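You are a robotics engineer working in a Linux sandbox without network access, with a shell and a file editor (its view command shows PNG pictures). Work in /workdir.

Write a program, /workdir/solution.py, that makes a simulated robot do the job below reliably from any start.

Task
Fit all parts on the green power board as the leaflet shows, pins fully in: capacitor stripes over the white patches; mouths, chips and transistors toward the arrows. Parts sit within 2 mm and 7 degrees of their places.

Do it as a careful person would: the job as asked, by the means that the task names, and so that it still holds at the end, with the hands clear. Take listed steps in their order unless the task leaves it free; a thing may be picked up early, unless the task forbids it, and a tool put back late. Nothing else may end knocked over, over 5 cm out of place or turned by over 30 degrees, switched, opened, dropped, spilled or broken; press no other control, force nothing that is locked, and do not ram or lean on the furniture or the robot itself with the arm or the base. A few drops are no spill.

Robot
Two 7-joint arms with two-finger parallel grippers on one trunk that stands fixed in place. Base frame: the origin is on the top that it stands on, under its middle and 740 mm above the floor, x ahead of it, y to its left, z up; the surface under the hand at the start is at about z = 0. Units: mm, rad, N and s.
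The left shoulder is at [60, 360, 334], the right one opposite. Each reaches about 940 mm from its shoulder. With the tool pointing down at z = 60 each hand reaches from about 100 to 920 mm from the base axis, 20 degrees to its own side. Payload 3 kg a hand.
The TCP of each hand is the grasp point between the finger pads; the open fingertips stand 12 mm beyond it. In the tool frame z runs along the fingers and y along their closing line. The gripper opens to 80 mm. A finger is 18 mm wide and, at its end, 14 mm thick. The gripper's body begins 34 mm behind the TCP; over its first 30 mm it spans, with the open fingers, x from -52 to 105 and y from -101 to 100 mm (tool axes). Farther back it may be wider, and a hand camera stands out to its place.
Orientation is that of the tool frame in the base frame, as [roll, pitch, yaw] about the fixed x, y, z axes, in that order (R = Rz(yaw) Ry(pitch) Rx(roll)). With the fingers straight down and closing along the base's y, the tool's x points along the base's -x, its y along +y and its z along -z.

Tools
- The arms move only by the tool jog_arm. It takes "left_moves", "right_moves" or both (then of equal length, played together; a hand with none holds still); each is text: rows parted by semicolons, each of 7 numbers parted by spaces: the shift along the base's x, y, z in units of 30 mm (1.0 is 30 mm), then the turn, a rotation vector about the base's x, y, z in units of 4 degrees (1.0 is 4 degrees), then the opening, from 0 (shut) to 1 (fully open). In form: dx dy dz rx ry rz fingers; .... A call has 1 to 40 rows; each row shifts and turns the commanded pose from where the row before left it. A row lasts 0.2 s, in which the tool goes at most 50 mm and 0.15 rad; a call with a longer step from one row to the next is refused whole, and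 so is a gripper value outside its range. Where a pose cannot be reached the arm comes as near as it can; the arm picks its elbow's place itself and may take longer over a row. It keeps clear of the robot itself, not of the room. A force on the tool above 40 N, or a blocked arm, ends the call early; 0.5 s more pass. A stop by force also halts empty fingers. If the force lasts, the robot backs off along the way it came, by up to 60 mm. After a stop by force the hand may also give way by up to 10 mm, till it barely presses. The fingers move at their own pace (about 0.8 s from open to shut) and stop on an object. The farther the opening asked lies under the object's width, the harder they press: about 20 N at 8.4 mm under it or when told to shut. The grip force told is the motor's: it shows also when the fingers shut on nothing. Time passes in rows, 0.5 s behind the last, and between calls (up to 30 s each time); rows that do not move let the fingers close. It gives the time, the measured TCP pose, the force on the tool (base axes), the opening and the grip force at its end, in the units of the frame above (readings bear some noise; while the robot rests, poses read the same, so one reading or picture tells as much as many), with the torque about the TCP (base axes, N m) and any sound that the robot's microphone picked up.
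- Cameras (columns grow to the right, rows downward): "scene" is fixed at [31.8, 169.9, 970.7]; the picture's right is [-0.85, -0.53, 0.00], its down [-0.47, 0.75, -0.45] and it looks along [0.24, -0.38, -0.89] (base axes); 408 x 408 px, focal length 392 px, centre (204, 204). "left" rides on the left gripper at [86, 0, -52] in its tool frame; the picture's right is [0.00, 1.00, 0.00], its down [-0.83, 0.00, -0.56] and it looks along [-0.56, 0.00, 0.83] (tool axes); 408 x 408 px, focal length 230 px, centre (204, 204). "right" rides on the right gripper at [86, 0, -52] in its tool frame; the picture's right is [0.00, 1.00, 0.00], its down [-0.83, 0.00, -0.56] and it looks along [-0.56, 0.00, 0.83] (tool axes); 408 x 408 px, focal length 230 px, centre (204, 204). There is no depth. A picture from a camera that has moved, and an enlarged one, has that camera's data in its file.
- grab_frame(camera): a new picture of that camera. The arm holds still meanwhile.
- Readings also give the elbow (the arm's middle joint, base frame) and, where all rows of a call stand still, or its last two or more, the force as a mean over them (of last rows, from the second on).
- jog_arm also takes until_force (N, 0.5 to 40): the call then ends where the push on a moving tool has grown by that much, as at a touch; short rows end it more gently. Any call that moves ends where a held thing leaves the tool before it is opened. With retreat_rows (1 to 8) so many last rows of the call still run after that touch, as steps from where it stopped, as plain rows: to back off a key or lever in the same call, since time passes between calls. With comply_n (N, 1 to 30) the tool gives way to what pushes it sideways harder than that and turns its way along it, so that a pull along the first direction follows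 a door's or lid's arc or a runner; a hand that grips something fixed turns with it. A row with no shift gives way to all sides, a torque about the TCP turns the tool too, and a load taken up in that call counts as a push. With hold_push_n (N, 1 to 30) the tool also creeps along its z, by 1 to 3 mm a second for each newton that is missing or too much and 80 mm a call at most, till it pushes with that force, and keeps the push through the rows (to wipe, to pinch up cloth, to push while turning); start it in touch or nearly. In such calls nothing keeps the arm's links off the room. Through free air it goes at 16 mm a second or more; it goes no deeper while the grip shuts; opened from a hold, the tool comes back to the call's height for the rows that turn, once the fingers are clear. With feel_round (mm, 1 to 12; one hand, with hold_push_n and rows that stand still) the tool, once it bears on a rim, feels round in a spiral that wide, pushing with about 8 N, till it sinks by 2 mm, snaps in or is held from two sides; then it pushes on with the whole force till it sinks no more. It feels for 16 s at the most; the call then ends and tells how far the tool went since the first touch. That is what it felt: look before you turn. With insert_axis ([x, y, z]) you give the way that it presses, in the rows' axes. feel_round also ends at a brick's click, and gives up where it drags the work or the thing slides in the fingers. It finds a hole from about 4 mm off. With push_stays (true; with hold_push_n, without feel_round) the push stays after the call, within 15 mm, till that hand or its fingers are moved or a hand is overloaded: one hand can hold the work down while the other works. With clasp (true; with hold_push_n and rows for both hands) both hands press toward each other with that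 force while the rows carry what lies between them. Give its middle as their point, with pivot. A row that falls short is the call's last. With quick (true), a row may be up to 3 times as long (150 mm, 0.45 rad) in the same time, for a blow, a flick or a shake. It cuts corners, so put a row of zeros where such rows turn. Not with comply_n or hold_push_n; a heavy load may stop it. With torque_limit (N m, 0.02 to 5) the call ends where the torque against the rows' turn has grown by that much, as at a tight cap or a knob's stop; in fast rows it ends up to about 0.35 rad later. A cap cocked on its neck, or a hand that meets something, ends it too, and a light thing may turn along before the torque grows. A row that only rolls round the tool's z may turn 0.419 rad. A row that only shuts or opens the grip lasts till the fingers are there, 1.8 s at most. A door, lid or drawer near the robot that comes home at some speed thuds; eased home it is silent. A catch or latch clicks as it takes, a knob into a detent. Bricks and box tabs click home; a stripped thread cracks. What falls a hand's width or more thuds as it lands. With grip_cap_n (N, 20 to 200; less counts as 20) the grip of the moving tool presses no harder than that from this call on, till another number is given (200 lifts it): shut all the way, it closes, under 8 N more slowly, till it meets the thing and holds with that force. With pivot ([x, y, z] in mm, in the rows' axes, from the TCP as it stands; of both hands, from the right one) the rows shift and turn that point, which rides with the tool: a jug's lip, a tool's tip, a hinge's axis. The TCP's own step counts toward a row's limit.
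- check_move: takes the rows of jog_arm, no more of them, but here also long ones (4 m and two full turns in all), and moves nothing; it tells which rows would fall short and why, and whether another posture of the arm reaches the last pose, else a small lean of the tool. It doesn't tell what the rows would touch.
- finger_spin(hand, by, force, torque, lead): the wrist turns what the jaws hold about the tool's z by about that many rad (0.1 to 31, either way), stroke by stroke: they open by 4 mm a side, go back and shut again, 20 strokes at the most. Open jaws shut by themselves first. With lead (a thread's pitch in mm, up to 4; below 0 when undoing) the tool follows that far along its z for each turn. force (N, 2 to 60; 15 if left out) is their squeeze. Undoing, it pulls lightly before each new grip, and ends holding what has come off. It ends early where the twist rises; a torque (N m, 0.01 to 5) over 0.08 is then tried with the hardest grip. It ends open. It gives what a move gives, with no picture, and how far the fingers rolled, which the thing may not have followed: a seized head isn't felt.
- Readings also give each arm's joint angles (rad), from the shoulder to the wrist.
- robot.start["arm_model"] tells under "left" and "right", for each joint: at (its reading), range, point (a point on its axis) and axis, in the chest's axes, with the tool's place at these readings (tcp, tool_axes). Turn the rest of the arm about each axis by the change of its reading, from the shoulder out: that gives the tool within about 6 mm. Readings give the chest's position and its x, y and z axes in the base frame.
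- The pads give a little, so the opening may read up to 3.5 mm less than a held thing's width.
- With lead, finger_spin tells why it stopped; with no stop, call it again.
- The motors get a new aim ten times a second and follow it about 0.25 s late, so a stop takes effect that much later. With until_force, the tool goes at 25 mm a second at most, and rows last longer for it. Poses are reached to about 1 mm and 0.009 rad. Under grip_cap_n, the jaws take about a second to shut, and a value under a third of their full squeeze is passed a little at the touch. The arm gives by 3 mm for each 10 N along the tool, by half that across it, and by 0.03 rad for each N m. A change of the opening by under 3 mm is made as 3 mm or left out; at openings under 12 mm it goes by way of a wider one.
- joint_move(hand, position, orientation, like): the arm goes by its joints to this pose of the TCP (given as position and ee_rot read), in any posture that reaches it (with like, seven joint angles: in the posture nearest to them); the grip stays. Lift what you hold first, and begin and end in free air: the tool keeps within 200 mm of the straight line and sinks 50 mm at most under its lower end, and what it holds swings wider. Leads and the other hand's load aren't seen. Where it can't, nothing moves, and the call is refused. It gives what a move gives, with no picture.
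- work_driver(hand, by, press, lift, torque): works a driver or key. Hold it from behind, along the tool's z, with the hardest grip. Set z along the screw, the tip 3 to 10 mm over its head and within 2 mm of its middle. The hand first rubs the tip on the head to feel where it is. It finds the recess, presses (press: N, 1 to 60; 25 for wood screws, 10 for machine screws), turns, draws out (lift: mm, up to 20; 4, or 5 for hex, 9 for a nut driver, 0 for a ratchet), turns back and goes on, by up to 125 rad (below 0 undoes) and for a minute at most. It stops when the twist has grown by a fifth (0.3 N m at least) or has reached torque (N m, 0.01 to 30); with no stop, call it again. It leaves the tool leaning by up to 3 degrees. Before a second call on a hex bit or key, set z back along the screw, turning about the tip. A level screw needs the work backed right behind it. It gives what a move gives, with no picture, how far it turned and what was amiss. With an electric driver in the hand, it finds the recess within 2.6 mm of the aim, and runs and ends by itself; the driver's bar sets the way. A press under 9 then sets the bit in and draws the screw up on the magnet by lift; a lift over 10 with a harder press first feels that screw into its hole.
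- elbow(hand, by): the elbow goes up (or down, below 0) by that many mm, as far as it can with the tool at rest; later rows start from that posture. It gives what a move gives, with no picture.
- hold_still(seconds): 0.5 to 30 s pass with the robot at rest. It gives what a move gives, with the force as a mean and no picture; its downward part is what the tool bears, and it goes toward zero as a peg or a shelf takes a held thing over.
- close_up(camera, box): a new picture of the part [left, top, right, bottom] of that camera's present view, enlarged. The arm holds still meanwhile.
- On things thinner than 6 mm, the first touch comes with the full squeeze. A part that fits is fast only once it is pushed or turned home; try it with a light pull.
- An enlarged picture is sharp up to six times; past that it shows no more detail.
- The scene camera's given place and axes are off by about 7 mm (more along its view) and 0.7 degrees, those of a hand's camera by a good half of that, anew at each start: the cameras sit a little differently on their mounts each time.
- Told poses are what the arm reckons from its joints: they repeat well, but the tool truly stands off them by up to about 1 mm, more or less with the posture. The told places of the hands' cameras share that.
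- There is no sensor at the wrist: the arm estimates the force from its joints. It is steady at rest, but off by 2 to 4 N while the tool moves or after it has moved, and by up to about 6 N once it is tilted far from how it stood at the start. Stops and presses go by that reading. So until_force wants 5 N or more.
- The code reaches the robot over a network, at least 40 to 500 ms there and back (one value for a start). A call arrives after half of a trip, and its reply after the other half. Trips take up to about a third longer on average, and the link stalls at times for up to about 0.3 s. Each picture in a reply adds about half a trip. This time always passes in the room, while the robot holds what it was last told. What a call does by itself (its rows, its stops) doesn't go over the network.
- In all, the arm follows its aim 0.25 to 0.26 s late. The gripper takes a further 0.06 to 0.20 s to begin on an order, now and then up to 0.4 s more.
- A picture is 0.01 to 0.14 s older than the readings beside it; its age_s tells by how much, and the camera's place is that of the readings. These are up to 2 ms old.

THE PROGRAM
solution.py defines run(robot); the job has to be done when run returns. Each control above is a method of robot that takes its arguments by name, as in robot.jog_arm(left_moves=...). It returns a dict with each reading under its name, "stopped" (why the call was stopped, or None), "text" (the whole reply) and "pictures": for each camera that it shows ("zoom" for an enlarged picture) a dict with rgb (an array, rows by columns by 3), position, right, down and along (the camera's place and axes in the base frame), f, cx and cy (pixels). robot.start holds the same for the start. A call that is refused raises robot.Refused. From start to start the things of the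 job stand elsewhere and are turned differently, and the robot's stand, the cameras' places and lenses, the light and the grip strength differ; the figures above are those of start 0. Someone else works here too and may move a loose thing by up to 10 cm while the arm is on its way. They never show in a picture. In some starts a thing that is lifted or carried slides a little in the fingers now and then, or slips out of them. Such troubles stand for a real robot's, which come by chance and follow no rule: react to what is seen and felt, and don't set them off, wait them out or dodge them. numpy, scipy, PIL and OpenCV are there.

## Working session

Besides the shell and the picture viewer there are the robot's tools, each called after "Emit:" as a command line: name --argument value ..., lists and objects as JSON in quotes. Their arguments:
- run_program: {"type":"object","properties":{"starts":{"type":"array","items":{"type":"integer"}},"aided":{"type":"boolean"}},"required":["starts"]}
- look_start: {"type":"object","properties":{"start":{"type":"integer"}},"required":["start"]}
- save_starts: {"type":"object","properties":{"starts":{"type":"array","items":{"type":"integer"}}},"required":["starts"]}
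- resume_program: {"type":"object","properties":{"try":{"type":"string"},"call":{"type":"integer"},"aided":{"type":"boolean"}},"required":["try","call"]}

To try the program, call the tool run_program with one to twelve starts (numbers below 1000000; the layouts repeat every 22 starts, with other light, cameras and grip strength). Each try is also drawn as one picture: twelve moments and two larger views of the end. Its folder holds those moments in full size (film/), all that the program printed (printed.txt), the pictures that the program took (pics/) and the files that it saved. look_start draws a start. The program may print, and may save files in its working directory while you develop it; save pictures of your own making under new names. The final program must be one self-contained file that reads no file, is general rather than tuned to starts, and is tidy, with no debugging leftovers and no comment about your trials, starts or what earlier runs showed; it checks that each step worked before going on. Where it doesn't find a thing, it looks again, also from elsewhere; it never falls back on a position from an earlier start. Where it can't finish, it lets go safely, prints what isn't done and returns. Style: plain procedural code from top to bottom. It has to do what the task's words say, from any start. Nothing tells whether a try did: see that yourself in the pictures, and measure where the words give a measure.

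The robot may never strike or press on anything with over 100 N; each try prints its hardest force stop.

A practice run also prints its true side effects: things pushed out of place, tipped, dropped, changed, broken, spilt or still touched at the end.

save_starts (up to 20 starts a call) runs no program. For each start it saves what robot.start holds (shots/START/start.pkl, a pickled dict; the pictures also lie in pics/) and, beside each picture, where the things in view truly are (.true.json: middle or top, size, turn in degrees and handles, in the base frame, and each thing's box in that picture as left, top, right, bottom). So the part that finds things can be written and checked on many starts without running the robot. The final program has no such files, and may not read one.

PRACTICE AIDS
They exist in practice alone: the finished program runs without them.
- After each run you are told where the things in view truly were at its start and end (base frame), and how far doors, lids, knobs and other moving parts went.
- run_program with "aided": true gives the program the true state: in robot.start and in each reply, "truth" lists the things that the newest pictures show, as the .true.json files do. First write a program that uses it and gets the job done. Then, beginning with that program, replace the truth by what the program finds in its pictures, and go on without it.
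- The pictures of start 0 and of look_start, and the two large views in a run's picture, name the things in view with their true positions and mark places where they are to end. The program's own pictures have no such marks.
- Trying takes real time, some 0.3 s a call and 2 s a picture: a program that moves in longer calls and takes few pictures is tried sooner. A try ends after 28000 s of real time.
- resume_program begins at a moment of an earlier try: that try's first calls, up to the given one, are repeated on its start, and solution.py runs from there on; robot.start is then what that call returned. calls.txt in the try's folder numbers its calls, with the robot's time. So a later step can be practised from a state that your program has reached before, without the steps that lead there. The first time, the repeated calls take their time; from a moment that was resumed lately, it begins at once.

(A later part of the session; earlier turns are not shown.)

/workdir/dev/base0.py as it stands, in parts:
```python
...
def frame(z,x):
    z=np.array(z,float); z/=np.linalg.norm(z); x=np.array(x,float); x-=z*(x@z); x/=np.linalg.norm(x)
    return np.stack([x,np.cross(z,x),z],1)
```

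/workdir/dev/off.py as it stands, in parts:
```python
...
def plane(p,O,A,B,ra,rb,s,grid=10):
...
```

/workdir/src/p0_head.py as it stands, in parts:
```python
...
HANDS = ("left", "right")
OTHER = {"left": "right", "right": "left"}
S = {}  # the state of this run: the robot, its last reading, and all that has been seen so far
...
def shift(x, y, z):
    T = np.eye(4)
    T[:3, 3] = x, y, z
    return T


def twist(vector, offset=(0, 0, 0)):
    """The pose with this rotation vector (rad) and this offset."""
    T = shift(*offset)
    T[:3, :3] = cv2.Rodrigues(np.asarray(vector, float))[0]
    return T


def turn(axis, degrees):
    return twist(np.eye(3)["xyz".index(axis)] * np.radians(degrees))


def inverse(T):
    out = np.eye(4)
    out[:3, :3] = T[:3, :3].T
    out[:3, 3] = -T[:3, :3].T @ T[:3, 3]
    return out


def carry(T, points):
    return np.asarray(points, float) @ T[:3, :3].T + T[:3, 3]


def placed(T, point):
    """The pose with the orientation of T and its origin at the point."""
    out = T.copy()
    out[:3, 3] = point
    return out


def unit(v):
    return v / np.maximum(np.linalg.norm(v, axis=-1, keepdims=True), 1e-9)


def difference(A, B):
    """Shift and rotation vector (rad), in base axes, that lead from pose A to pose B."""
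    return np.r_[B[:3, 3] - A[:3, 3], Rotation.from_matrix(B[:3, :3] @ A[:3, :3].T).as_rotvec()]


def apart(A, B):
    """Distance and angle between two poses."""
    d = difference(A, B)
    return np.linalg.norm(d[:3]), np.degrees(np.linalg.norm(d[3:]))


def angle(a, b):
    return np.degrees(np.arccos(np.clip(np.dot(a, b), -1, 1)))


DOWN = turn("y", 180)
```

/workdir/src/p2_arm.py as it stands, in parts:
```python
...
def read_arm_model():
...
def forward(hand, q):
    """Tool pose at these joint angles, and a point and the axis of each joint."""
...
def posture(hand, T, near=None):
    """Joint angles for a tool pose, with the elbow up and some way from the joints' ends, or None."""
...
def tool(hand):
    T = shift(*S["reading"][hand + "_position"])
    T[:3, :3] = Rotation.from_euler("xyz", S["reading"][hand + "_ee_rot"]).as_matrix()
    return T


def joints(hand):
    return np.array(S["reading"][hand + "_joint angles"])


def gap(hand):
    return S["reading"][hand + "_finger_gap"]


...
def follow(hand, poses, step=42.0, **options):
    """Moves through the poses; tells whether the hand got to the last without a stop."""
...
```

```bash
cd /workdir; cat > src/p1_data.py <<'E'

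# ---------------------------------------------------------------- the board, the bench and the hand

BOARD_TOP = 21.8
PIN_LENGTH = 4.5
JOINT_MARGIN = 0.06  # rad

# The places of the leaflet, in its order: kind, x, y and turn on the board.
PLACES = [
    ("relay", -97, 0, 0), ("film capacitor", -11, 50, 0), ("film capacitor", 91, 50, 0),
    ("fuse holder", -59, 50, 0),
    ("orange terminal", 115, -48, 90), ("green terminal", -107, 46, -90),
    ("drum inductor", 81, -48, 0), ("drum inductor", 49, -48, 0),
    ("small capacitor", -55, -48, 0), ("small capacitor", -30, -48, 0),
    ("small capacitor", -5, -48, 0), ("small capacitor", 20, -48, 0),
    ("control card", -97, -48, 0), ("transformer", 65, 0, 0), ("ring choke", 40, 50, 0),
    ("large capacitor", -53, 0, 0), ("large capacitor", -15, 0, 0),
    ("heat sink", 24, 0, 90), ("heat sink", 107, 0, -90),
]

PINS = {
    "relay": [(-10, -4), (-10, 4), (10, 0)],
    "film capacitor": [(-11, 0), (11, 0)],
    "fuse holder": [(-11, 0), (11, 0)],
    "orange terminal": [(-4, 0), (4, 0)],
    "green terminal": [(-8, 0), (0, 0), (8, 0)],
    "drum inductor": [(-5, 0), (5, 0)],
    "small capacitor": [(0, -4), (0, 4)],
    "control card": [(-12, 0), (-4, 0), (12, 0)],
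    "transformer": [(-12, 14), (0, 14), (12, 14), (-10, -14), (10, -14)],
    "ring choke": [(-10, -6), (-10, 6), (10, -6), (10, 6)],
    "large capacitor": [(0, -5), (0, 5)],
    "heat sink": [(-12.6, 0), (12.6, 0)],
}

# What stands on the bench, in the board's frame: x from, to, y from, to, height.
FURNITURE = [
    (-382, -178, -91, 161, 8), (180, 386, -91, 161, 8),  # foam pads
    (-140, 140, -75, 75, 25), (-121, 121, -75, 75, BOARD_TOP),  # the board's carrier
    (-490, -331, 213, 460, 130), (346, 506, 213, 460, 130),  # bins
    (585, 700, -560, 560, 2000), (-900, 700, 452, 560, 2000),  # walls
]
LEAFLETS = [(-219, 216), (-900, -608)]  # x from, to; they lean back at 60 degrees from y = 245
MAP_CORNER = np.array([-900, -560])
MAP_SIZE = (1600, 1120)
MAST = (-80, 0, 55)  # x, y and radius, in the base frame

# The hand as boxes in the tool frame; a finger's y counts from its pad.
FINGER = [(-9, 9, 0, 14, -1, 12), (-9.5, 9.5, 0, 18, -8, -1), (-10, 10, 4, 22, -15, -8), (-10.5, 10.5, 9, 25, -34, -15)]
PALM = [(-19, 19, -102, 102, -108, -34), (-53, -19, -17, 17, -81, -42), (72, 109, -14, 14, -84, -47),
        (19, 80, -5, 5, -99, -70), (-45, 45, -95, 45, -160, -108)]
PARKED = {"left": shift(310, 430, 330) @ DOWN, "right": shift(350, -370, 330) @ DOWN}
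E
cat > src/p3_world.py <<'E'

# ---------------------------------------------------------------- keeping clear of things

def box_skin(box, spacing):
    """Points on the faces of a box."""
    axes = [np.linspace(box[i], box[i + 1], int(np.ceil((box[i + 1] - box[i]) / spacing)) + 1) for i in (0, 2, 4)]
    points = np.stack(np.meshgrid(*axes, indexing="ij"), -1).reshape(-1, 3)
    return points[((points == box[0::2]) | (points == box[1::2])).any(1)]


FINGER_SKIN = np.vstack([box_skin(b, 4.6) for b in FINGER])
PALM_SKIN = np.vstack([box_skin(np.add(b, [-3, 3] * 3), 13) for b in PALM])
BALL = unit(np.array([p for p in itertools.product((-1, 0, 1), repeat=3) if any(p)], float))


def finger_skin(opening):
    one = FINGER_SKIN + [0, opening / 2, 0]
    return np.vstack([one, one * [1, -1, 1]])


def place_pose(number):
    _, x, y, degrees = PLACES[number]
    return shift(x, y, BOARD_TOP) @ turn("z", degrees)


def map_cells(points):
    cells = np.rint(carry(inverse(S["board"]), points)[..., :2] - MAP_CORNER).astype(int)
    return np.clip(cells[..., 0], 0, MAP_SIZE[0] - 1), np.clip(cells[..., 1], 0, MAP_SIZE[1] - 1)


def map_furniture():
    """Heights of the bench and of what stands fixed on it, on a 1 mm grid."""
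    H = np.zeros(MAP_SIZE, np.float32)
    x0, y0 = MAP_CORNER
    for left, right in LEAFLETS:
        H[left - x0:right - x0, 245 - y0:] = np.minimum(1.75 * np.arange(MAP_SIZE[1] - 245 + y0), 265) + 2
    for left, right, near, far, height in FURNITURE:
        H[left - x0:right - x0 + 1, near - y0:far - y0 + 1] = height
    feet = [(*MAST, 2000)] + [(*S["arms"][hand]["point"][0, :2], 72, 230) for hand in HANDS]
    for x, y, radius, height in feet:
        i, j = map_cells([x, y, 0])
        cv2.circle(H, (int(j), int(i)), radius, height, -1)
    S["furniture"] = H


def grown(H, radius):
    size = 2 * radius + 1
    shape = cv2.MORPH_ELLIPSE if radius < 10 else cv2.MORPH_RECT
    return cv2.dilate(H, cv2.getStructuringElement(shape, (size, size)))


def draw_part(H, kind, pose):
    for solid in MODELS[kind]["solids"]:
        corners = carry(pose, solid)
        i, j = map_cells(corners)
        i0, j0 = i.min(), j.min()
        patch = H[i0:i.max() + 1, j0:j.max() + 1]
        outline = cv2.convexHull(np.c_[j - j0, i - i0].astype(np.int32))
        np.maximum(patch, cv2.fillConvexPoly(np.zeros_like(patch), outline, float(corners[:, 2].max())), out=patch)


def map_heights():
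    """Brings the height maps up to date: as they are, and grown by some safety margins."""
    H = S["furniture"] + 36 * S["clutter"].astype(np.float32)
    for number in S["fitted"]:
        draw_part(H, PLACES[number][0], S["board"] @ place_pose(number))
    S["heights"] = {radius: grown(H, radius) for radius in (0, 1, 3, 6, 20)}


def headroom(points, margin):
    """How far the lowest of these points is over whatever lies within the margin around it."""
    return (points[:, 2] - S["heights"][margin][map_cells(points)]).min()


def arm_balls(hand, q):
    """The arm as a chain of balls: their middles and radii."""
    T, points, _ = forward(hand, q)
    shoulder, elbow, wrist = points[1], points[3], points[5]
    middles = [shoulder - [0, 0, 200], *np.linspace(shoulder, elbow, 4), *np.linspace(elbow, wrist, 5)[1:],
               *carry(T, [(0, 0, -215), (0, 0, -140), (0, -60, -70), (0, 60, -70), (80, 0, -65), (0, 0, -20)])]
    return np.array(middles), np.array([70, 105, 85, 70, 85, 75, 70, 75, 70, 70, 50, 50, 50, 30, 35])


def arm_is_clear(hand, q, other=None):
    """Whether the arm's links keep off the room and, if its joint angles are given, off the other arm."""
    middles, radii = arm_balls(hand, q)
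    skin = (middles[3:10, None] + radii[3:10, None, None] * BALL).reshape(-1, 3)
    if "heights" in S and headroom(skin, 6) < 5:
        return False
    if other is None:
        return True
    others, other_radii = arm_balls(OTHER[hand], other)
    return (np.linalg.norm(middles[:, None] - others, axis=2) - radii[:, None] - other_radii).min() > 10


def hand_is_clear(hand, T, margin):
    """Whether the hand, with room for a part if it holds one, keeps this margin."""
    if "heights" not in S:
        return T[2, 3] > 230
    skin = [PALM_SKIN[::2], finger_skin(S["opening"][hand])[::5]]
    if S["held"][hand]:
        skin.append(BALL * 26 + [0, 0, 14])
    return headroom(carry(T, np.vstack(skin)), margin) > margin


def line(A, B, spacing=15):
    """Poses on the straight way from A to B."""
    d = difference(A, B)
    n = int(max(np.linalg.norm(d[:3]), 150 * np.linalg.norm(d[3:])) / spacing) + 1
    return [placed(twist(d[3:] * k) @ A, A[:3, 3] + d[:3] * k) for k in np.arange(1, n + 1) / n]


def swing_is_clear(hand, start, end):
    """Whether the arm can go straight from one set of joint angles to the other."""
    ends = [forward(hand, q)[0] for q in (start, end)]
    way = np.linspace(start, end, int(np.abs(end - start).max() / 0.06) + 2)
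    for q in way:
        T = forward(hand, q)[0]
        if T[2, 3] < min(E[2, 3] for E in ends) - 45 or not hand_is_clear(hand, T, 20):
            return False
    return all(arm_is_clear(hand, q, joints(OTHER[hand])) for q in way[1::2])


def swing(hand, T, q):
    try:
        reply = command("joint_move", hand=hand, position=T[:3, 3].tolist(), like=q.tolist(),
                        orientation=Rotation.from_matrix(T[:3, :3]).as_euler("xyz").tolist())
    except S["robot"].Refused:
        return False
    arrived = not reply["stopped"] and apart(tool(hand), T)[0] < 5
    S["aim"][hand] = T if arrived else tool(hand)
    return arrived


def raised(T, height):
    return shift(0, 0, max(0, height - T[2, 3])) @ T


def travel(hand, T, detours=True):
    """Takes the hand through free air to a pose; tells whether it got there."""
    goal, now = posture(hand, T), S["aim"][hand]
    if goal is None:
        return False
    if np.abs(goal - joints(hand)).max() < 0.5 and all(hand_is_clear(hand, P, 6) for P in line(now, T)):
        if arm_is_clear(hand, goal, joints(OTHER[hand])) and follow(hand, [T]):
            return True
    for height in (0, 130, 190, 260, 340):
        up, over = raised(S["aim"][hand], height), raised(T, height)
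        start, end = posture(hand, up, joints(hand)), posture(hand, over, goal)
        start = joints(hand) if start is None else start
        if end is None or not swing_is_clear(hand, start, end):
            continue
        if up[2, 3] > S["aim"][hand][2, 3] and not follow(hand, [up]):
            continue
        if swing(hand, over, end) and (over[2, 3] <= T[2, 3] or follow(hand, [T])):
            return True
    if detours:
        park(OTHER[hand])
        return park(hand) and travel(hand, T, False)
    return False


def park(hand):
    T = PARKED[hand]
    if apart(S["aim"][hand], T)[0] < 1 or travel(hand, T, False):
        return True
    follow(hand, [raised(S["aim"][hand], 380)])
    return swing(hand, T, posture(hand, T))


def strain(hand, q):
    """A cost for a posture: 0 where the arm is at ease."""
    ends = S["arms"][hand]["range"]
    room = np.minimum(q - ends[:, 0], ends[:, 1] - q)
    return 4 * np.maximum(0.3 - room, 0).sum() + 2 * max(1.3 - q[3], 0) + max(abs(q[2]) - 0.3, 0)
E
cat > src/p4_cam.py <<'E'

# ---------------------------------------------------------------- pictures

def read_mounts():
    """Where the cameras sit on the hands, as told; calibrate() corrects this."""
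    S["mount"], S["lens"], S["balance"] = {}, {}, {}
    for hand in HANDS:
        picture = S["robot"].start["pictures"][hand]
        camera = shift(*picture["position"])
        axes = np.array([picture["right"], picture["down"], picture["along"]]).T
        camera[:3, :3] = Rotation.from_matrix(axes).as_matrix()
        S["mount"][hand] = inverse(tool(hand)) @ camera
        S["lens"][hand] = dict(f=picture["f"], centre=np.array([picture["cx"], picture["cy"]]),
                               size=picture["rgb"].shape[0])
        S["balance"][hand] = np.ones(3)


def project(view, points):
    """Pixel positions (pixel middles are whole numbers) of points."""
    p = carry(inverse(view["camera"]), points)
    return view["centre"] + view["f"] * p[..., :2] / np.maximum(p[..., 2:], 1)


def on_level(view, pixels, z):
    """Where the rays through these pixels meet a level plane."""
    flat = (np.asarray(pixels, float) - view["centre"]) / view["f"]
    rays = np.concatenate([flat, np.ones_like(flat[..., :1])], -1) @ view["camera"][:3, :3].T
    return view["camera"][:3, 3] + rays * (z - view["camera"][2, 3]) / rays[..., 2:]


def photograph(hand, target, radius):
    """An enlarged picture of all within a radius of a point, by the hand's camera as it stands."""
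    lens = dict(S["lens"][hand], camera=tool(hand) @ S["mount"][hand])
    depth = carry(inverse(lens["camera"]), target)[2]
    half = np.clip(lens["f"] * radius / depth, lens["size"] / 12, lens["size"] / 2)
    middle = np.clip(project(lens, target), half, lens["size"] - half)
    box = [int(round(x)) for x in (*(middle - half), *(middle + half))]
    picture = command("close_up", camera=hand, box=box)["pictures"]["zoom"]
    rgb = np.clip(picture["rgb"] * S["balance"][hand], 0, 255).astype(np.float32)
    return dict(rgb=rgb, camera=lens["camera"], f=picture["f"], hand=hand, tool=tool(hand), gap=gap(hand),
                centre=np.array([picture["cx"], picture["cy"]]) - 0.5)


def sample(image, pixels, border=cv2.BORDER_REPLICATE):
    pixels = pixels.astype(np.float32)
    return cv2.remap(image, pixels[..., 0], pixels[..., 1], cv2.INTER_LINEAR, borderMode=border)


def viewpoints(hand, target, distance, elevations):
    """Tool poses from which the hand's camera sees a point, the easiest to get to first."""
    found = []
    shoulder = S["arms"][hand]["point"][0]
    outward = np.degrees(np.arctan2(target[1] - shoulder[1], target[0] - shoulder[0]))
    for rank, elevation in enumerate(elevations):
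        for heading, lean in itertools.product(range(-150, 181, 30), (20, 8) if elevation > 80 else (0,)):
            facing = turn("z", outward + heading)
            eye = target + distance * carry(facing @ turn("y", elevation), [-1, 0, 0])
            T = facing @ turn("y", lean) @ DOWN
            T = placed(T, eye - T[:3, :3] @ S["mount"][hand][:3, 3])
            if not hand_is_clear(hand, T, 20):
                continue
            if "heights" in S and headroom(np.linspace(target, eye, 12)[3:], 0) < 0:
                continue
            q = posture(hand, T)
            if q is not None and arm_is_clear(hand, q, S["parked joints"][OTHER[hand]]):
                cost = strain(hand, q) + 0.2 * np.abs(q - joints(hand)).max() + abs(heading) / 400 + (20 - lean) / 50
                found.append((cost + rank, T))
    return sorted(found, key=lambda item: item[0])


def look(target, distance, radius, elevations=(90, 70), hands=HANDS):
    """Takes a camera over a point and returns its picture, or None if neither gets there."""
    options = [(cost + 0.5 * (hand != S["working"]), hand, T) for hand in hands if not S["held"][hand]
               for cost, T in viewpoints(hand, np.asarray(target, float), distance, elevations)[:3]]
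    for _, hand, T in sorted(options, key=lambda item: item[0]):
        work_with(hand)
        if travel(hand, T):
            return photograph(hand, target, radius)
    return None


def work_with(hand):
    park(OTHER[hand])
    S["working"] = hand


# ---------------------------------------------------------------- finding the board

def holes(numbers):
    """The holes of these places that show as light rings, in the board's frame."""
    pins = [carry(place_pose(n), [*pin, 0]) for n in numbers for pin in PINS[PLACES[n][0]]
            if not (PLACES[n][0] in ("small capacitor", "large capacitor") and pin[1] < 0)]
    return np.array(pins)


def find_rings(view, middle, radius):
    """The solder rings that a picture shows on the board's level, around a point."""
    steps = np.arange(-radius, radius, 0.25)
    x, y = np.meshgrid(middle[0] + steps, middle[1] + steps, indexing="ij")
    flat = sample(view["rgb"][..., 0], project(view, np.stack([x, y, np.full_like(x, BOARD_TOP)], -1)))
    r = np.hypot(*np.mgrid[-14:15, -14:15]) / 4
    ring = cv2.GaussianBlur(((r > 1.1) & (r < 2.3)).astype(np.float32), (0, 0), 1.4)
    match = cv2.matchTemplate(flat, ring, cv2.TM_CCOEFF_NORMED)
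    strong = (match > 0.62) & (cv2.matchTemplate(flat, ring, cv2.TM_CCOEFF) > 1000) & (match == grown(match, 10))
    found = []
    for i, j in np.argwhere(strong[1:-1, 1:-1]) + 1:
        fine = [(a - c) / (2 * (a - 2 * b + c) - 1e-9) for a, b, c in (match[i - 1:i + 2, j], match[i, j - 1:j + 2])]
        found.append([x[i + 14, 0] + fine[0] / 4, y[0, j + 14] + fine[1] / 4, BOARD_TOP])
    return np.array(found).reshape(-1, 3)


def pair_up(expected, rings, reach, tolerance=1.2):
    """Indices of the holes and rings that agree, after the common shift on which most of them do."""
    offsets = rings[None, :, :2] - expected[:, None, :2]
    i, j = np.nonzero(np.linalg.norm(offsets, axis=2) < reach)
    if not len(i):
        return i, j
    near = np.linalg.norm(offsets[i, j][:, None] - offsets[i, j], axis=2) < tolerance
    best = near[np.argmax(near.sum(1) - np.linalg.norm(offsets[i, j], axis=1) / (2 * reach))]
    return i[best], j[best]


def board_from_rings(rings, guess, reach):
    """The board's pose that explains the most rings, and their number."""
    pattern = holes(range(len(PLACES)))
    poses = [guess @ turn("z", flip + degrees) for flip in (0, 180) for degrees in np.arange(-4, 4.1, 1)]
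    i, j = max((pair_up(carry(T, pattern), rings, reach, 1.5) for T in poses), key=lambda pairs: len(pairs[0]))
    if len(i) < 3:
        return guess, 0
    a, b = (p[:, 0] + 1j * p[:, 1] for p in (pattern[i], rings[j]))
    spin = np.angle(np.vdot(a - a.mean(), b - b.mean()))
    middle = b.mean() - np.exp(1j * spin) * a.mean()
    return shift(middle.real, middle.imag, 0) @ turn("z", np.degrees(spin)), len(i)


def green_plates(view):
    """Rough poses of the green patches in a picture, those of the board's size first."""
    r, g, b = np.moveaxis(cv2.GaussianBlur(view["rgb"], (0, 0), 1), 2, 0)
    green = cv2.morphologyEx(((g > 1.2 * r) & (g > 1.12 * b)).astype(np.uint8), cv2.MORPH_CLOSE, np.ones((5, 5)))
    plates = []
    for outline in cv2.findContours(green, cv2.RETR_EXTERNAL, cv2.CHAIN_APPROX_NONE)[0]:
        middle, (length, width), degrees = cv2.minAreaRect(
            on_level(view, outline[:, 0], BOARD_TOP)[:, :2].astype(np.float32))
        if length < width:
            length, width, degrees = width, length, degrees + 90
        misfit = abs(length - 244) + abs(width - 141)
        if misfit < 90:
            plates.append((misfit, shift(*middle, 0) @ turn("z", degrees)))
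    return [T for _, T in sorted(plates, key=lambda plate: plate[0])]


def find_board():
    for x, y in ((310, -130), (310, 100), (310, -350), (450, -130), (310, 350)):
        view = look([x, y, 0], 440, 440)
        for guess in green_plates(view)[:2] if view else []:
            middle = guess[:3, 3] + [0, 0, BOARD_TOP]
            rings = find_rings(photograph(view["hand"], middle, 145), middle, 150)
            board, count = board_from_rings(rings, guess, 25)
            if count >= 15:
                S["board"] = board
                return True
    return False


def calibrate(hand):
    """Finds the camera's true mount and colour cast, and the board as this arm reckons it."""
    work_with(hand)
    shoulder = S["arms"][hand]["point"][0]
    spots = carry(S["board"], [(x, 0, BOARD_TOP) for x in range(-60, 61, 20)])
    spot = min(spots, key=lambda p: abs(np.linalg.norm((p - shoulder)[:2]) - 480))
    outward = np.degrees(np.arctan2(*(spot - shoulder)[1::-1]))
    pattern, sightings, whites = holes(range(len(PLACES))), [], []
    patches = carry(S["board"], [(x, -10, BOARD_TOP) for x in (-56, -53, -50, -18, -15, -12)])
    for heading, lean, height in ((0, 25, 135), (-110, 0, 110), (0, 0, 110), (110, 0, 110), (55, 0, 130), (-55, 0, 130)):
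        T = placed(turn("z", outward + heading) @ turn("y", lean) @ DOWN, spot + [0, 0, height])
        if len(sightings) == 4 or not travel(hand, T):
            continue
        view = photograph(hand, spot, 95)
        rings = find_rings(view, spot, 130)
        i, j = pair_up(carry(S["board"], pattern), rings, 16, 2.5)
        if len(i) >= 10:
            sightings.append((view, pattern[i], project(view, rings[j])))
            moved = (rings[j] - carry(S["board"], pattern[i])).mean(0)
            whites += list(sample(view["rgb"], project(view, patches + moved)[None], cv2.BORDER_CONSTANT)[0])
    if len(sightings) < 3:
        return False

    def misfit(x):
        board, mount = S["board"] @ twist([0, 0, x[3] / 100], x[:3]), S["mount"][hand] @ twist(x[7:10] / 100, x[4:7])
        errors = [x[2:3], x[4:7] * 0.02, x[7:10] * 0.15, x[10:] * 0.6]
        for (view, points, pixels), wobble in zip(sightings, x[10:].reshape(-1, 6)):
            camera = view["tool"] @ twist(wobble[3:] / 400, wobble[:3]) @ mount
            errors.append((project(dict(view, camera=camera), carry(board, points)) - pixels).ravel() * 170 / view["f"])
        return np.concatenate(errors)

    x = least_squares(misfit, np.zeros(10 + 6 * len(sightings)), loss="soft_l1", f_scale=0.2).x
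    S["mount"][hand] = S["mount"][hand] @ twist(x[7:10] / 100, x[4:7])
    S["board of"][hand] = S["board"] @ twist([0, 0, x[3] / 100], [x[0], x[1], 0])
    whites = np.array([w for w in whites if w.min() > 90 and w.max() < 250]).reshape(-1, 3)
    if len(whites):
        white = np.median(whites / whites.mean(1, keepdims=True), axis=0)
        S["balance"][hand] = np.clip(SILK / SILK.mean() / white, 0.8, 1.25)
    return True
E
cat > dev/dbg.py <<'E'

import time as _t, pickle as _pk, collections as _co
np.set_printoptions(precision=2,suppress=True,linewidth=160)
_T=_co.defaultdict(lambda:[0,0.])
_command=command
def command(name,**k):
    t=_t.time(); t0=S['reading']['t']
    try: r=_command(name,**k)
    except S['robot'].Refused as e:
        print('   REFUSED',name,k.get('hand'),str(e)[:150]); raise
    finally: _T[name][0]+=1; _T[name][1]+=_t.time()-t; S['calls']=S.get('calls',0)+1
    if r.get('truth') is not None: S['truth']=r['truth']
    if r.get('stopped') and 'as much as was asked' not in r['stopped']: print('   STOP call',S['calls'],name,r['stopped'][:130])
    return r
_photograph=photograph
_PICS=[]
def photograph(hand,target,radius):
    v=_photograph(hand,target,radius); v['n']=len(_PICS)
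    d=dict(v,rgb=v['rgb'].astype(np.uint8),truth=S.get('truth'),target=np.array(target),tag=S.get('tag'),call=S['calls'],joints={h:joints(h) for h in HANDS},tools={h:tool(h) for h in HANDS},gaps={h:gap(h) for h in HANDS})
    _PICS.append(d); return v
def _dump():
    print('times',{k:(v[0],round(v[1])) for k,v in _T.items()},'sim',S['reading']['t'])
    _pk.dump(dict(pics=_PICS,S={k:v for k,v in S.items() if k in('board','board of','mount','balance','arms','lens','fits')}),open('dump.pkl','wb'))
E
cat > dev/e1.py <<'E'
SILK=np.array([1.,1,1])
def run(robot):
    t=_t.time()
    S.update(robot=robot,reading=robot.start,working='right',fitted=[],held={h:None for h in HANDS}); read_arm_model(); read_mounts()
    S['board of']={}
    S['aim']={h:tool(h) for h in HANDS}; S['opening']={h:80 for h in HANDS}
    S['parked joints']={h:posture(h,PARKED[h]) for h in HANDS}
    try:
        print([park(h) for h in HANDS])
        print(find_board(),S['board'][:2,3])
        map_furniture(); S['clutter']=np.zeros(MAP_SIZE,bool); map_heights()
        for h in ('right','left'):
            m=S['mount'][h]; print(h,calibrate(h),S['board of'][h][:2,3],np.degrees(np.arctan2(*S['board of'][h][1::-1,0])).round(2),difference(m,S['mount'][h])*[1,1,1,57,57,57],S['balance'][h])
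        S['board']=S['board of']['right']; map_furniture(); map_heights()
        TT={}
        S['tag']='survey'
        for u,v in ((-390,-160),(-390,150),(-130,150),(-130,-160),(130,-160),(130,150),(390,150),(390,-160)):
            w=look(carry(S['board'],[u,v,0]),400,185)
            if w is None: print('no view',u,v)
            for x in S['truth']: TT[x['name'],tuple(x['centre'])]=x
        print(len(TT),[(k[0],[int(a) for a in k[1]]) for k in TT if k[0] not in ('x',)][-3:], set(k[0] for k in TT)-{'heat sink','pink parts carrier','small capacitor','large capacitor','drum inductor','fuse holder','ring choke','green terminal','orange terminal','blue relay','yellow film capacitor','large transformer','red control card'})
        L=[x for x in TT.values() if x['size'][0]<45]
        L.sort(key=lambda x:x['centre'][1])
        for x in L:
            S['tag']=x
            c=np.array(x['centre'])
            w=look(c,220,70)
            if w is None: print('no top',x); continue
            if look(c,170,32,elevations=(56,),hands=[w['hand']]) is None: print('no side',x)
    finally:
        _dump(); print('wall',_t.time()-t)
E
cat src/p0_head.py src/p1_data.py src/p2_arm.py src/p3_world.py src/p4_cam.py dev/dbg.py dev/e1.py > solution.py
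```

```text
(no output)
```

Emit:
run_program --starts '[0,4]' --aided true

```text
start 0: the program crashed; ended at 10 s after 7 calls; force stops 0; side effects: none; picture: runs/011_start0/film.png
truly, at the start (base frame, mm): fuse holder middle [494.0, -488.0, 6.0], turned 4.0 degrees; yellow film capacitor middle [496.0, -360.0, 6.0], turned 97.0 degrees; yellow film capacitor middle [88.0, -196.0, 6.0], turned 30.0 degrees; blue relay middle [503.0, 39.0, 7.0], turned -52.0 degrees; green terminal middle [164.0, 80.0, 7.0], turned 70.0 degrees; orange terminal middle [222.0, -332.0, 7.0], turned 40.0 degrees; drum inductor middle [540.0, -577.0, 9.0], turned 44.0 degrees; drum inductor middle [184.0, -426.0, 9.0], turned -37.0 degrees; small capacitor middle [214.0, -791.0, 8.0], turned -111.0 degrees; small capacitor middle [183.0, -217.0, 8.0], turned 68.0 degrees; small capacitor middle [417.0, -277.0, 8.0], turned -106.0 degrees; small capacitor middle [414.0, 62.0, 8.0], turned -179.0 degrees; ring choke middle [222.0, -182.0, 17.0], turned -169.0 degrees; large transformer middle [189.0, -752.0, 18.0], turned -99.0 degrees; large capacitor middle [520.0, -97.0, 12.0], turned 110.0 degrees; large capacitor middle [188.0, -670.0, 13.0], turned 22.0 degrees
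truly, at the end (base frame, mm): yellow film capacitor middle [496.0, -360.0, 6.0], turned 97.0 degrees; yellow film capacitor middle [88.0, -196.0, 6.0], turned 30.0 degrees; blue relay middle [503.0, 39.0, 7.0], turned -52.0 degrees; green terminal middle [164.0, 80.0, 7.0], turned 70.0 degrees; orange terminal middle [222.0, -332.0, 7.0], turned 40.0 degrees; drum inductor middle [184.0, -426.0, 9.0], turned -37.0 degrees; small capacitor middle [214.0, -791.0, 8.0], turned -111.0 degrees; small capacitor middle [183.0, -217.0, 8.0], turned 68.0 degrees; small capacitor middle [417.0, -277.0, 8.0], turned -106.0 degrees; small capacitor middle [414.0, 62.0, 8.0], turned -179.0 degrees; ring choke middle [222.0, -182.0, 17.0], turned -169.0 degrees; large transformer middle [189.0, -752.0, 18.0], turned -99.0 degrees; large capacitor middle [520.0, -97.0, 12.0], turned 110.0 degrees; large capacitor middle [188.0, -670.0, 13.0], turned 22.0 degrees; heat sink middle [464.0, -213.0, 7.0], turned 134.0 degrees; heat sink middle [179.0, -346.0, 7.0], turned -9.0 degrees
[True, True]
True [ 318.53 -334.81]
times {'joint_move': (4, 10), 'close_up': (3, 3)} sim 10.3
wall 14.107991695404053
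Traceback (most recent call last):
  File "solution.py", line 658, in run
    m=S['mount'][h]; print(h,calibrate(h),S['board of'][h][:2,3],np.degrees(np.arctan2(*S['board of'][h][1::-1,0])).round(2),difference(m,S['mount'][h])*[1,1,1,57,57,57],S['balance'][h])
                                          ~~~~~~~~~~~~~^^^
KeyError: 'right'

start 4: the program ran to its end; ended at 178 s after 97 calls; force stops 0; side effects: none; picture: runs/011_start4/film.png
truly, at the start (base frame, mm): fuse holder middle [265.0, -494.0, 15.0], turned 112.0 degrees; yellow film capacitor middle [168.0, -129.0, 6.0], turned -38.0 degrees; yellow film capacitor middle [496.0, 246.0, 6.0], turned 34.0 degrees; blue relay middle [446.0, 174.0, 17.0], turned -113.0 degrees; green terminal middle [330.0, 271.0, 7.0], turned -14.0 degrees; orange terminal middle [312.0, -306.0, 7.0], turned 179.0 degrees; drum inductor middle [445.0, -184.0, 9.0], turned -166.0 degrees; drum inductor middle [605.0, -396.0, 9.0], turned -1.0 degrees; small capacitor middle [480.0, -559.0, 8.0], turned 14.0 degrees; small capacitor middle [136.0, 227.0, 8.0], turned -82.0 degrees; small capacitor middle [145.0, 82.0, 8.0], turned 7.0 degrees; ring choke middle [139.0, 149.0, 17.0], turned 88.0 degrees; large transformer middle [489.0, -283.0, 18.0], turned 152.0 degrees; red control card middle [320.0, -531.0, 10.0], turned -76.0 degrees; large capacitor middle [267.0, 11.0, 20.0], turned 73.0 degrees; large capacitor middle [503.0, -220.0, 13.0], turned -77.0 degrees
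truly, at the end (base frame, mm): fuse holder middle [265.0, -494.0, 15.0], turned 112.0 degrees; yellow film capacitor middle [496.0, 246.0, 6.0], turned 34.0 degrees; blue relay middle [446.0, 174.0, 17.0], turned -113.0 degrees; green terminal middle [330.0, 271.0, 7.0], turned -14.0 degrees; orange terminal middle [312.0, -306.0, 7.0], turned 179.0 degrees; drum inductor middle [445.0, -184.0, 9.0], turned -166.0 degrees; drum inductor middle [605.0, -396.0, 9.0], turned -1.0 degrees; small capacitor middle [480.0, -559.0, 8.0], turned 14.0 degrees; small capacitor middle [136.0, 227.0, 8.0], turned -82.0 degrees; small capacitor middle [145.0, 82.0, 8.0], turned 7.0 degrees; ring choke middle [139.0, 149.0, 17.0], turned 88.0 degrees; large transformer middle [489.0, -283.0, 18.0], turned 152.0 degrees; red control card middle [320.0, -531.0, 10.0], turned -76.0 degrees; large capacitor middle [503.0, -220.0, 13.0], turned -77.0 degrees; heat sink middle [513.0, -74.0, 7.0], turned 175.0 degrees; charger board middle [281.0, 315.0, 9.0], turned -89.0 degrees
[True, True]
True [ 320.54 -144.56]
right True [ 320.03 -137.08] -90.06 [-5.74  2.06  6.38 -0.35 -0.09  0.08] [0.99 0.97 1.04]
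left True [ 319.39 -136.82] -89.83 [-5.48 -4.16  4.16  0.07 -0.11  0.09] [1.   0.97 1.03]
17 [('large capacitor', [267, 11, 20]), ('large capacitor', [503, -220, 13]), ('small capacitor', [404, -44, 15])] set()
no side {'name': 'small capacitor', 'centre': [480.0, -559.0, 8.0], 'size': [16.0, 16.0, 30.0], 'yaw': 14.0, 'tilt': 90, 'foot_top_z': [0.0, 16.0]}
no side {'name': 'fuse holder', 'centre': [265.0, -494.0, 15.0], 'size': [32.0, 12.0, 22.0], 'yaw': 112.0, 'tilt': 0, 'foot_top_z': [4.0, 26.0]}
no side {'name': 'drum inductor', 'centre': [605.0, -396.0, 9.0], 'size': [18.0, 18.0, 26.0], 'yaw': -1.0, 'tilt': 90, 'foot_top_z': [0.0, 18.0]}
no side {'name': 'orange terminal', 'centre': [312.0, -306.0, 7.0], 'size': [16.0, 13.0, 24.0], 'yaw': 179.0, 'tilt': 90, 'foot_top_z': [0.0, 13.0]}
no side {'name': 'yellow film capacitor', 'centre': [168.0, -129.0, 6.0], 'size': [26.0, 11.0, 24.0], 'yaw': -38.0, 'tilt': 90, 'foot_top_z': [0.0, 11.0]}
no side {'name': 'small capacitor', 'centre': [136.0, 227.0, 8.0], 'size': [16.0, 16.0, 30.0], 'yaw': -82.0, 'tilt': 90, 'foot_top_z': [0.0, 16.0]}
no side {'name': 'yellow film capacitor', 'centre': [496.0, 246.0, 6.0], 'size': [26.0, 11.0, 24.0], 'yaw': 34.0, 'tilt': 90, 'foot_top_z': [0.0, 11.0]}
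times {'joint_move': (47, 123), 'close_up': (45, 60), 'jog_arm': (5, 9)} sim 176.8
wall 197.5730106830597
```

```bash
cd /workdir; ls runs
```

```text
002_start1
004_start21
005_start21
006_start21
007_start21
008_start21
009_start21
010_start21
011_start0
011_start4
```

```bash
cd /workdir && ls -la . src dev && cat src/p0_head.py src/p1_data.py
```

```text
.:
total 68
drwxr-xr-x  9 agent agent  4096 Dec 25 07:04 .
drwxr-xr-x 22 root  root   4096 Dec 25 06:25 ..
drwxr-xr-x  2 agent agent  4096 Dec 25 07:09 dev
drwxr-xr-x  2 agent agent  4096 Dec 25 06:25 pics
drwxr-xr-x 12 agent agent  4096 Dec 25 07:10 runs
drwxr-xr-x 24 agent agent  4096 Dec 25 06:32 shots
-rw-r--r--  1 agent agent 30081 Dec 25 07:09 solution.py
drwxr-xr-x  2 agent agent  4096 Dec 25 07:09 src
drwxr-xr-x  3 agent agent  4096 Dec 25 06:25 start0
drwxr-xr-x  2 agent agent  4096 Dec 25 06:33 v

dev:
total 32
drwxr-xr-x 2 agent agent 4096 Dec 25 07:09 .
drwxr-xr-x 9 agent agent 4096 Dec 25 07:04 ..
-rw-r--r-- 1 agent agent 3220 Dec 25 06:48 base0.py
-rw-r--r-- 1 agent agent 1596 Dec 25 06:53 bp.pkl
-rw-r--r-- 1 agent agent 1271 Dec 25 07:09 dbg.py
-rw-r--r-- 1 agent agent 1895 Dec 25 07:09 e1.py
-rw-r--r-- 1 agent agent 1128 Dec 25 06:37 mont.py
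-rw-r--r-- 1 agent agent 1629 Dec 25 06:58 off.py

src:
total 44
drwxr-xr-x 2 agent agent  4096 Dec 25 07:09 .
drwxr-xr-x 9 agent agent  4096 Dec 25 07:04 ..
-rw-r--r-- 1 agent agent  2320 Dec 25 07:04 p0_head.py
-rw-r--r-- 1 agent agent  2512 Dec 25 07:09 p1_data.py
-rw-r--r-- 1 agent agent  4326 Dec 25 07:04 p2_arm.py
-rw-r--r-- 1 agent agent  7197 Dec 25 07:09 p3_world.py
-rw-r--r-- 1 agent agent 10560 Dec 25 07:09 p4_cam.py
"""Fits the 19 parts of the power board, in the order of the leaflet.

Each part is found by fitting its 3-D model to pictures of the hand cameras. A part that lies on its
side is taken by its foot and handed to the other hand, which holds it from the top. The held part
is measured with both cameras, set into its holes by touch, and looked at again.

Units are mm and degrees; poses are 4 x 4 matrices. A part's frame has its origin in the middle of
its underside, z up, and its front (stripe, mouths, chips, transistor) toward -y. The board's frame
has x along the rows of holes and y toward the leaflet.
"""
import itertools

import cv2
import numpy as np
from scipy import ndimage
from scipy.optimize import least_squares
from scipy.spatial.transform import Rotation

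HANDS = ("left", "right")
OTHER = {"left": "right", "right": "left"}
S = {}  # the state of this run: the robot, its last reading, and all that has been seen so far


# ---------------------------------------------------------------- poses

def shift(x, y, z):
    T = np.eye(4)
    T[:3, 3] = x, y, z
    return T


def twist(vector, offset=(0, 0, 0)):
    """The pose with this rotation vector (rad) and this offset."""
    T = shift(*offset)
    T[:3, :3] = cv2.Rodrigues(np.asarray(vector, float))[0]
    return T


def turn(axis, degrees):
    return twist(np.eye(3)["xyz".index(axis)] * np.radians(degrees))


def inverse(T):
    out = np.eye(4)
    out[:3, :3] = T[:3, :3].T
    out[:3, 3] = -T[:3, :3].T @ T[:3, 3]
    return out


def carry(T, points):
    return np.asarray(points, float) @ T[:3, :3].T + T[:3, 3]


def placed(T, point):
    """The pose with the orientation of T and its origin at the point."""
    out = T.copy()
    out[:3, 3] = point
    return out


def unit(v):
    return v / np.maximum(np.linalg.norm(v, axis=-1, keepdims=True), 1e-9)


def difference(A, B):
    """Shift and rotation vector (rad), in base axes, that lead from pose A to pose B."""
    return np.r_[B[:3, 3] - A[:3, 3], Rotation.from_matrix(B[:3, :3] @ A[:3, :3].T).as_rotvec()]


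def apart(A, B):
    """Distance and angle between two poses."""
    d = difference(A, B)
    return np.linalg.norm(d[:3]), np.degrees(np.linalg.norm(d[3:]))


def angle(a, b):
    return np.degrees(np.arccos(np.clip(np.dot(a, b), -1, 1)))


DOWN = turn("y", 180)


# ---------------------------------------------------------------- the board, the bench and the hand

BOARD_TOP = 21.8
PIN_LENGTH = 4.5
JOINT_MARGIN = 0.06  # rad

# The places of the leaflet, in its order: kind, x, y and turn on the board.
PLACES = [
    ("relay", -97, 0, 0), ("film capacitor", -11, 50, 0), ("film capacitor", 91, 50, 0),
    ("fuse holder", -59, 50, 0),
    ("orange terminal", 115, -48, 90), ("green terminal", -107, 46, -90),
    ("drum inductor", 81, -48, 0), ("drum inductor", 49, -48, 0),
    ("small capacitor", -55, -48, 0), ("small capacitor", -30, -48, 0),
    ("small capacitor", -5, -48, 0), ("small capacitor", 20, -48, 0),
    ("control card", -97, -48, 0), ("transformer", 65, 0, 0), ("ring choke", 40, 50, 0),
    ("large capacitor", -53, 0, 0), ("large capacitor", -15, 0, 0),
    ("heat sink", 24, 0, 90), ("heat sink", 107, 0, -90),
]

PINS = {
    "relay": [(-10, -4), (-10, 4), (10, 0)],
    "film capacitor": [(-11, 0), (11, 0)],
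    "fuse holder": [(-11, 0), (11, 0)],
    "orange terminal": [(-4, 0), (4, 0)],
    "green terminal": [(-8, 0), (0, 0), (8, 0)],
    "drum inductor": [(-5, 0), (5, 0)],
    "small capacitor": [(0, -4), (0, 4)],
    "control card": [(-12, 0), (-4, 0), (12, 0)],
    "transformer": [(-12, 14), (0, 14), (12, 14), (-10, -14), (10, -14)],
    "ring choke": [(-10, -6), (-10, 6), (10, -6), (10, 6)],
    "large capacitor": [(0, -5), (0, 5)],
    "heat sink": [(-12.6, 0), (12.6, 0)],
}

# What stands on the bench, in the board's frame: x from, to, y from, to, height.
FURNITURE = [
    (-382, -178, -91, 161, 8), (180, 386, -91, 161, 8),  # foam pads
    (-140, 140, -75, 75, 25), (-121, 121, -75, 75, BOARD_TOP),  # the board's carrier
    (-490, -331, 213, 460, 130), (346, 506, 213, 460, 130),  # bins
    (585, 700, -560, 560, 2000), (-900, 700, 452, 560, 2000),  # walls
]
LEAFLETS = [(-219, 216), (-900, -608)]  # x from, to; they lean back at 60 degrees from y = 245
MAP_CORNER = np.array([-900, -560])
MAP_SIZE = (1600, 1120)
MAST = (-80, 0, 55)  # x, y and radius, in the base frame

# The hand as boxes in the tool frame; a finger's y counts from its pad.
FINGER = [(-9, 9, 0, 14, -1, 12), (-9.5, 9.5, 0, 18, -8, -1), (-10, 10, 4, 22, -15, -8), (-10.5, 10.5, 9, 25, -34, -15)]
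PALM = [(-19, 19, -102, 102, -108, -34), (-53, -19, -17, 17, -81, -42), (72, 109, -14, 14, -84, -47),
        (19, 80, -5, 5, -99, -70), (-45, 45, -95, 45, -160, -108)]
PARKED = {"left": shift(310, 430, 330) @ DOWN, "right": shift(350, -370, 330) @ DOWN}
```

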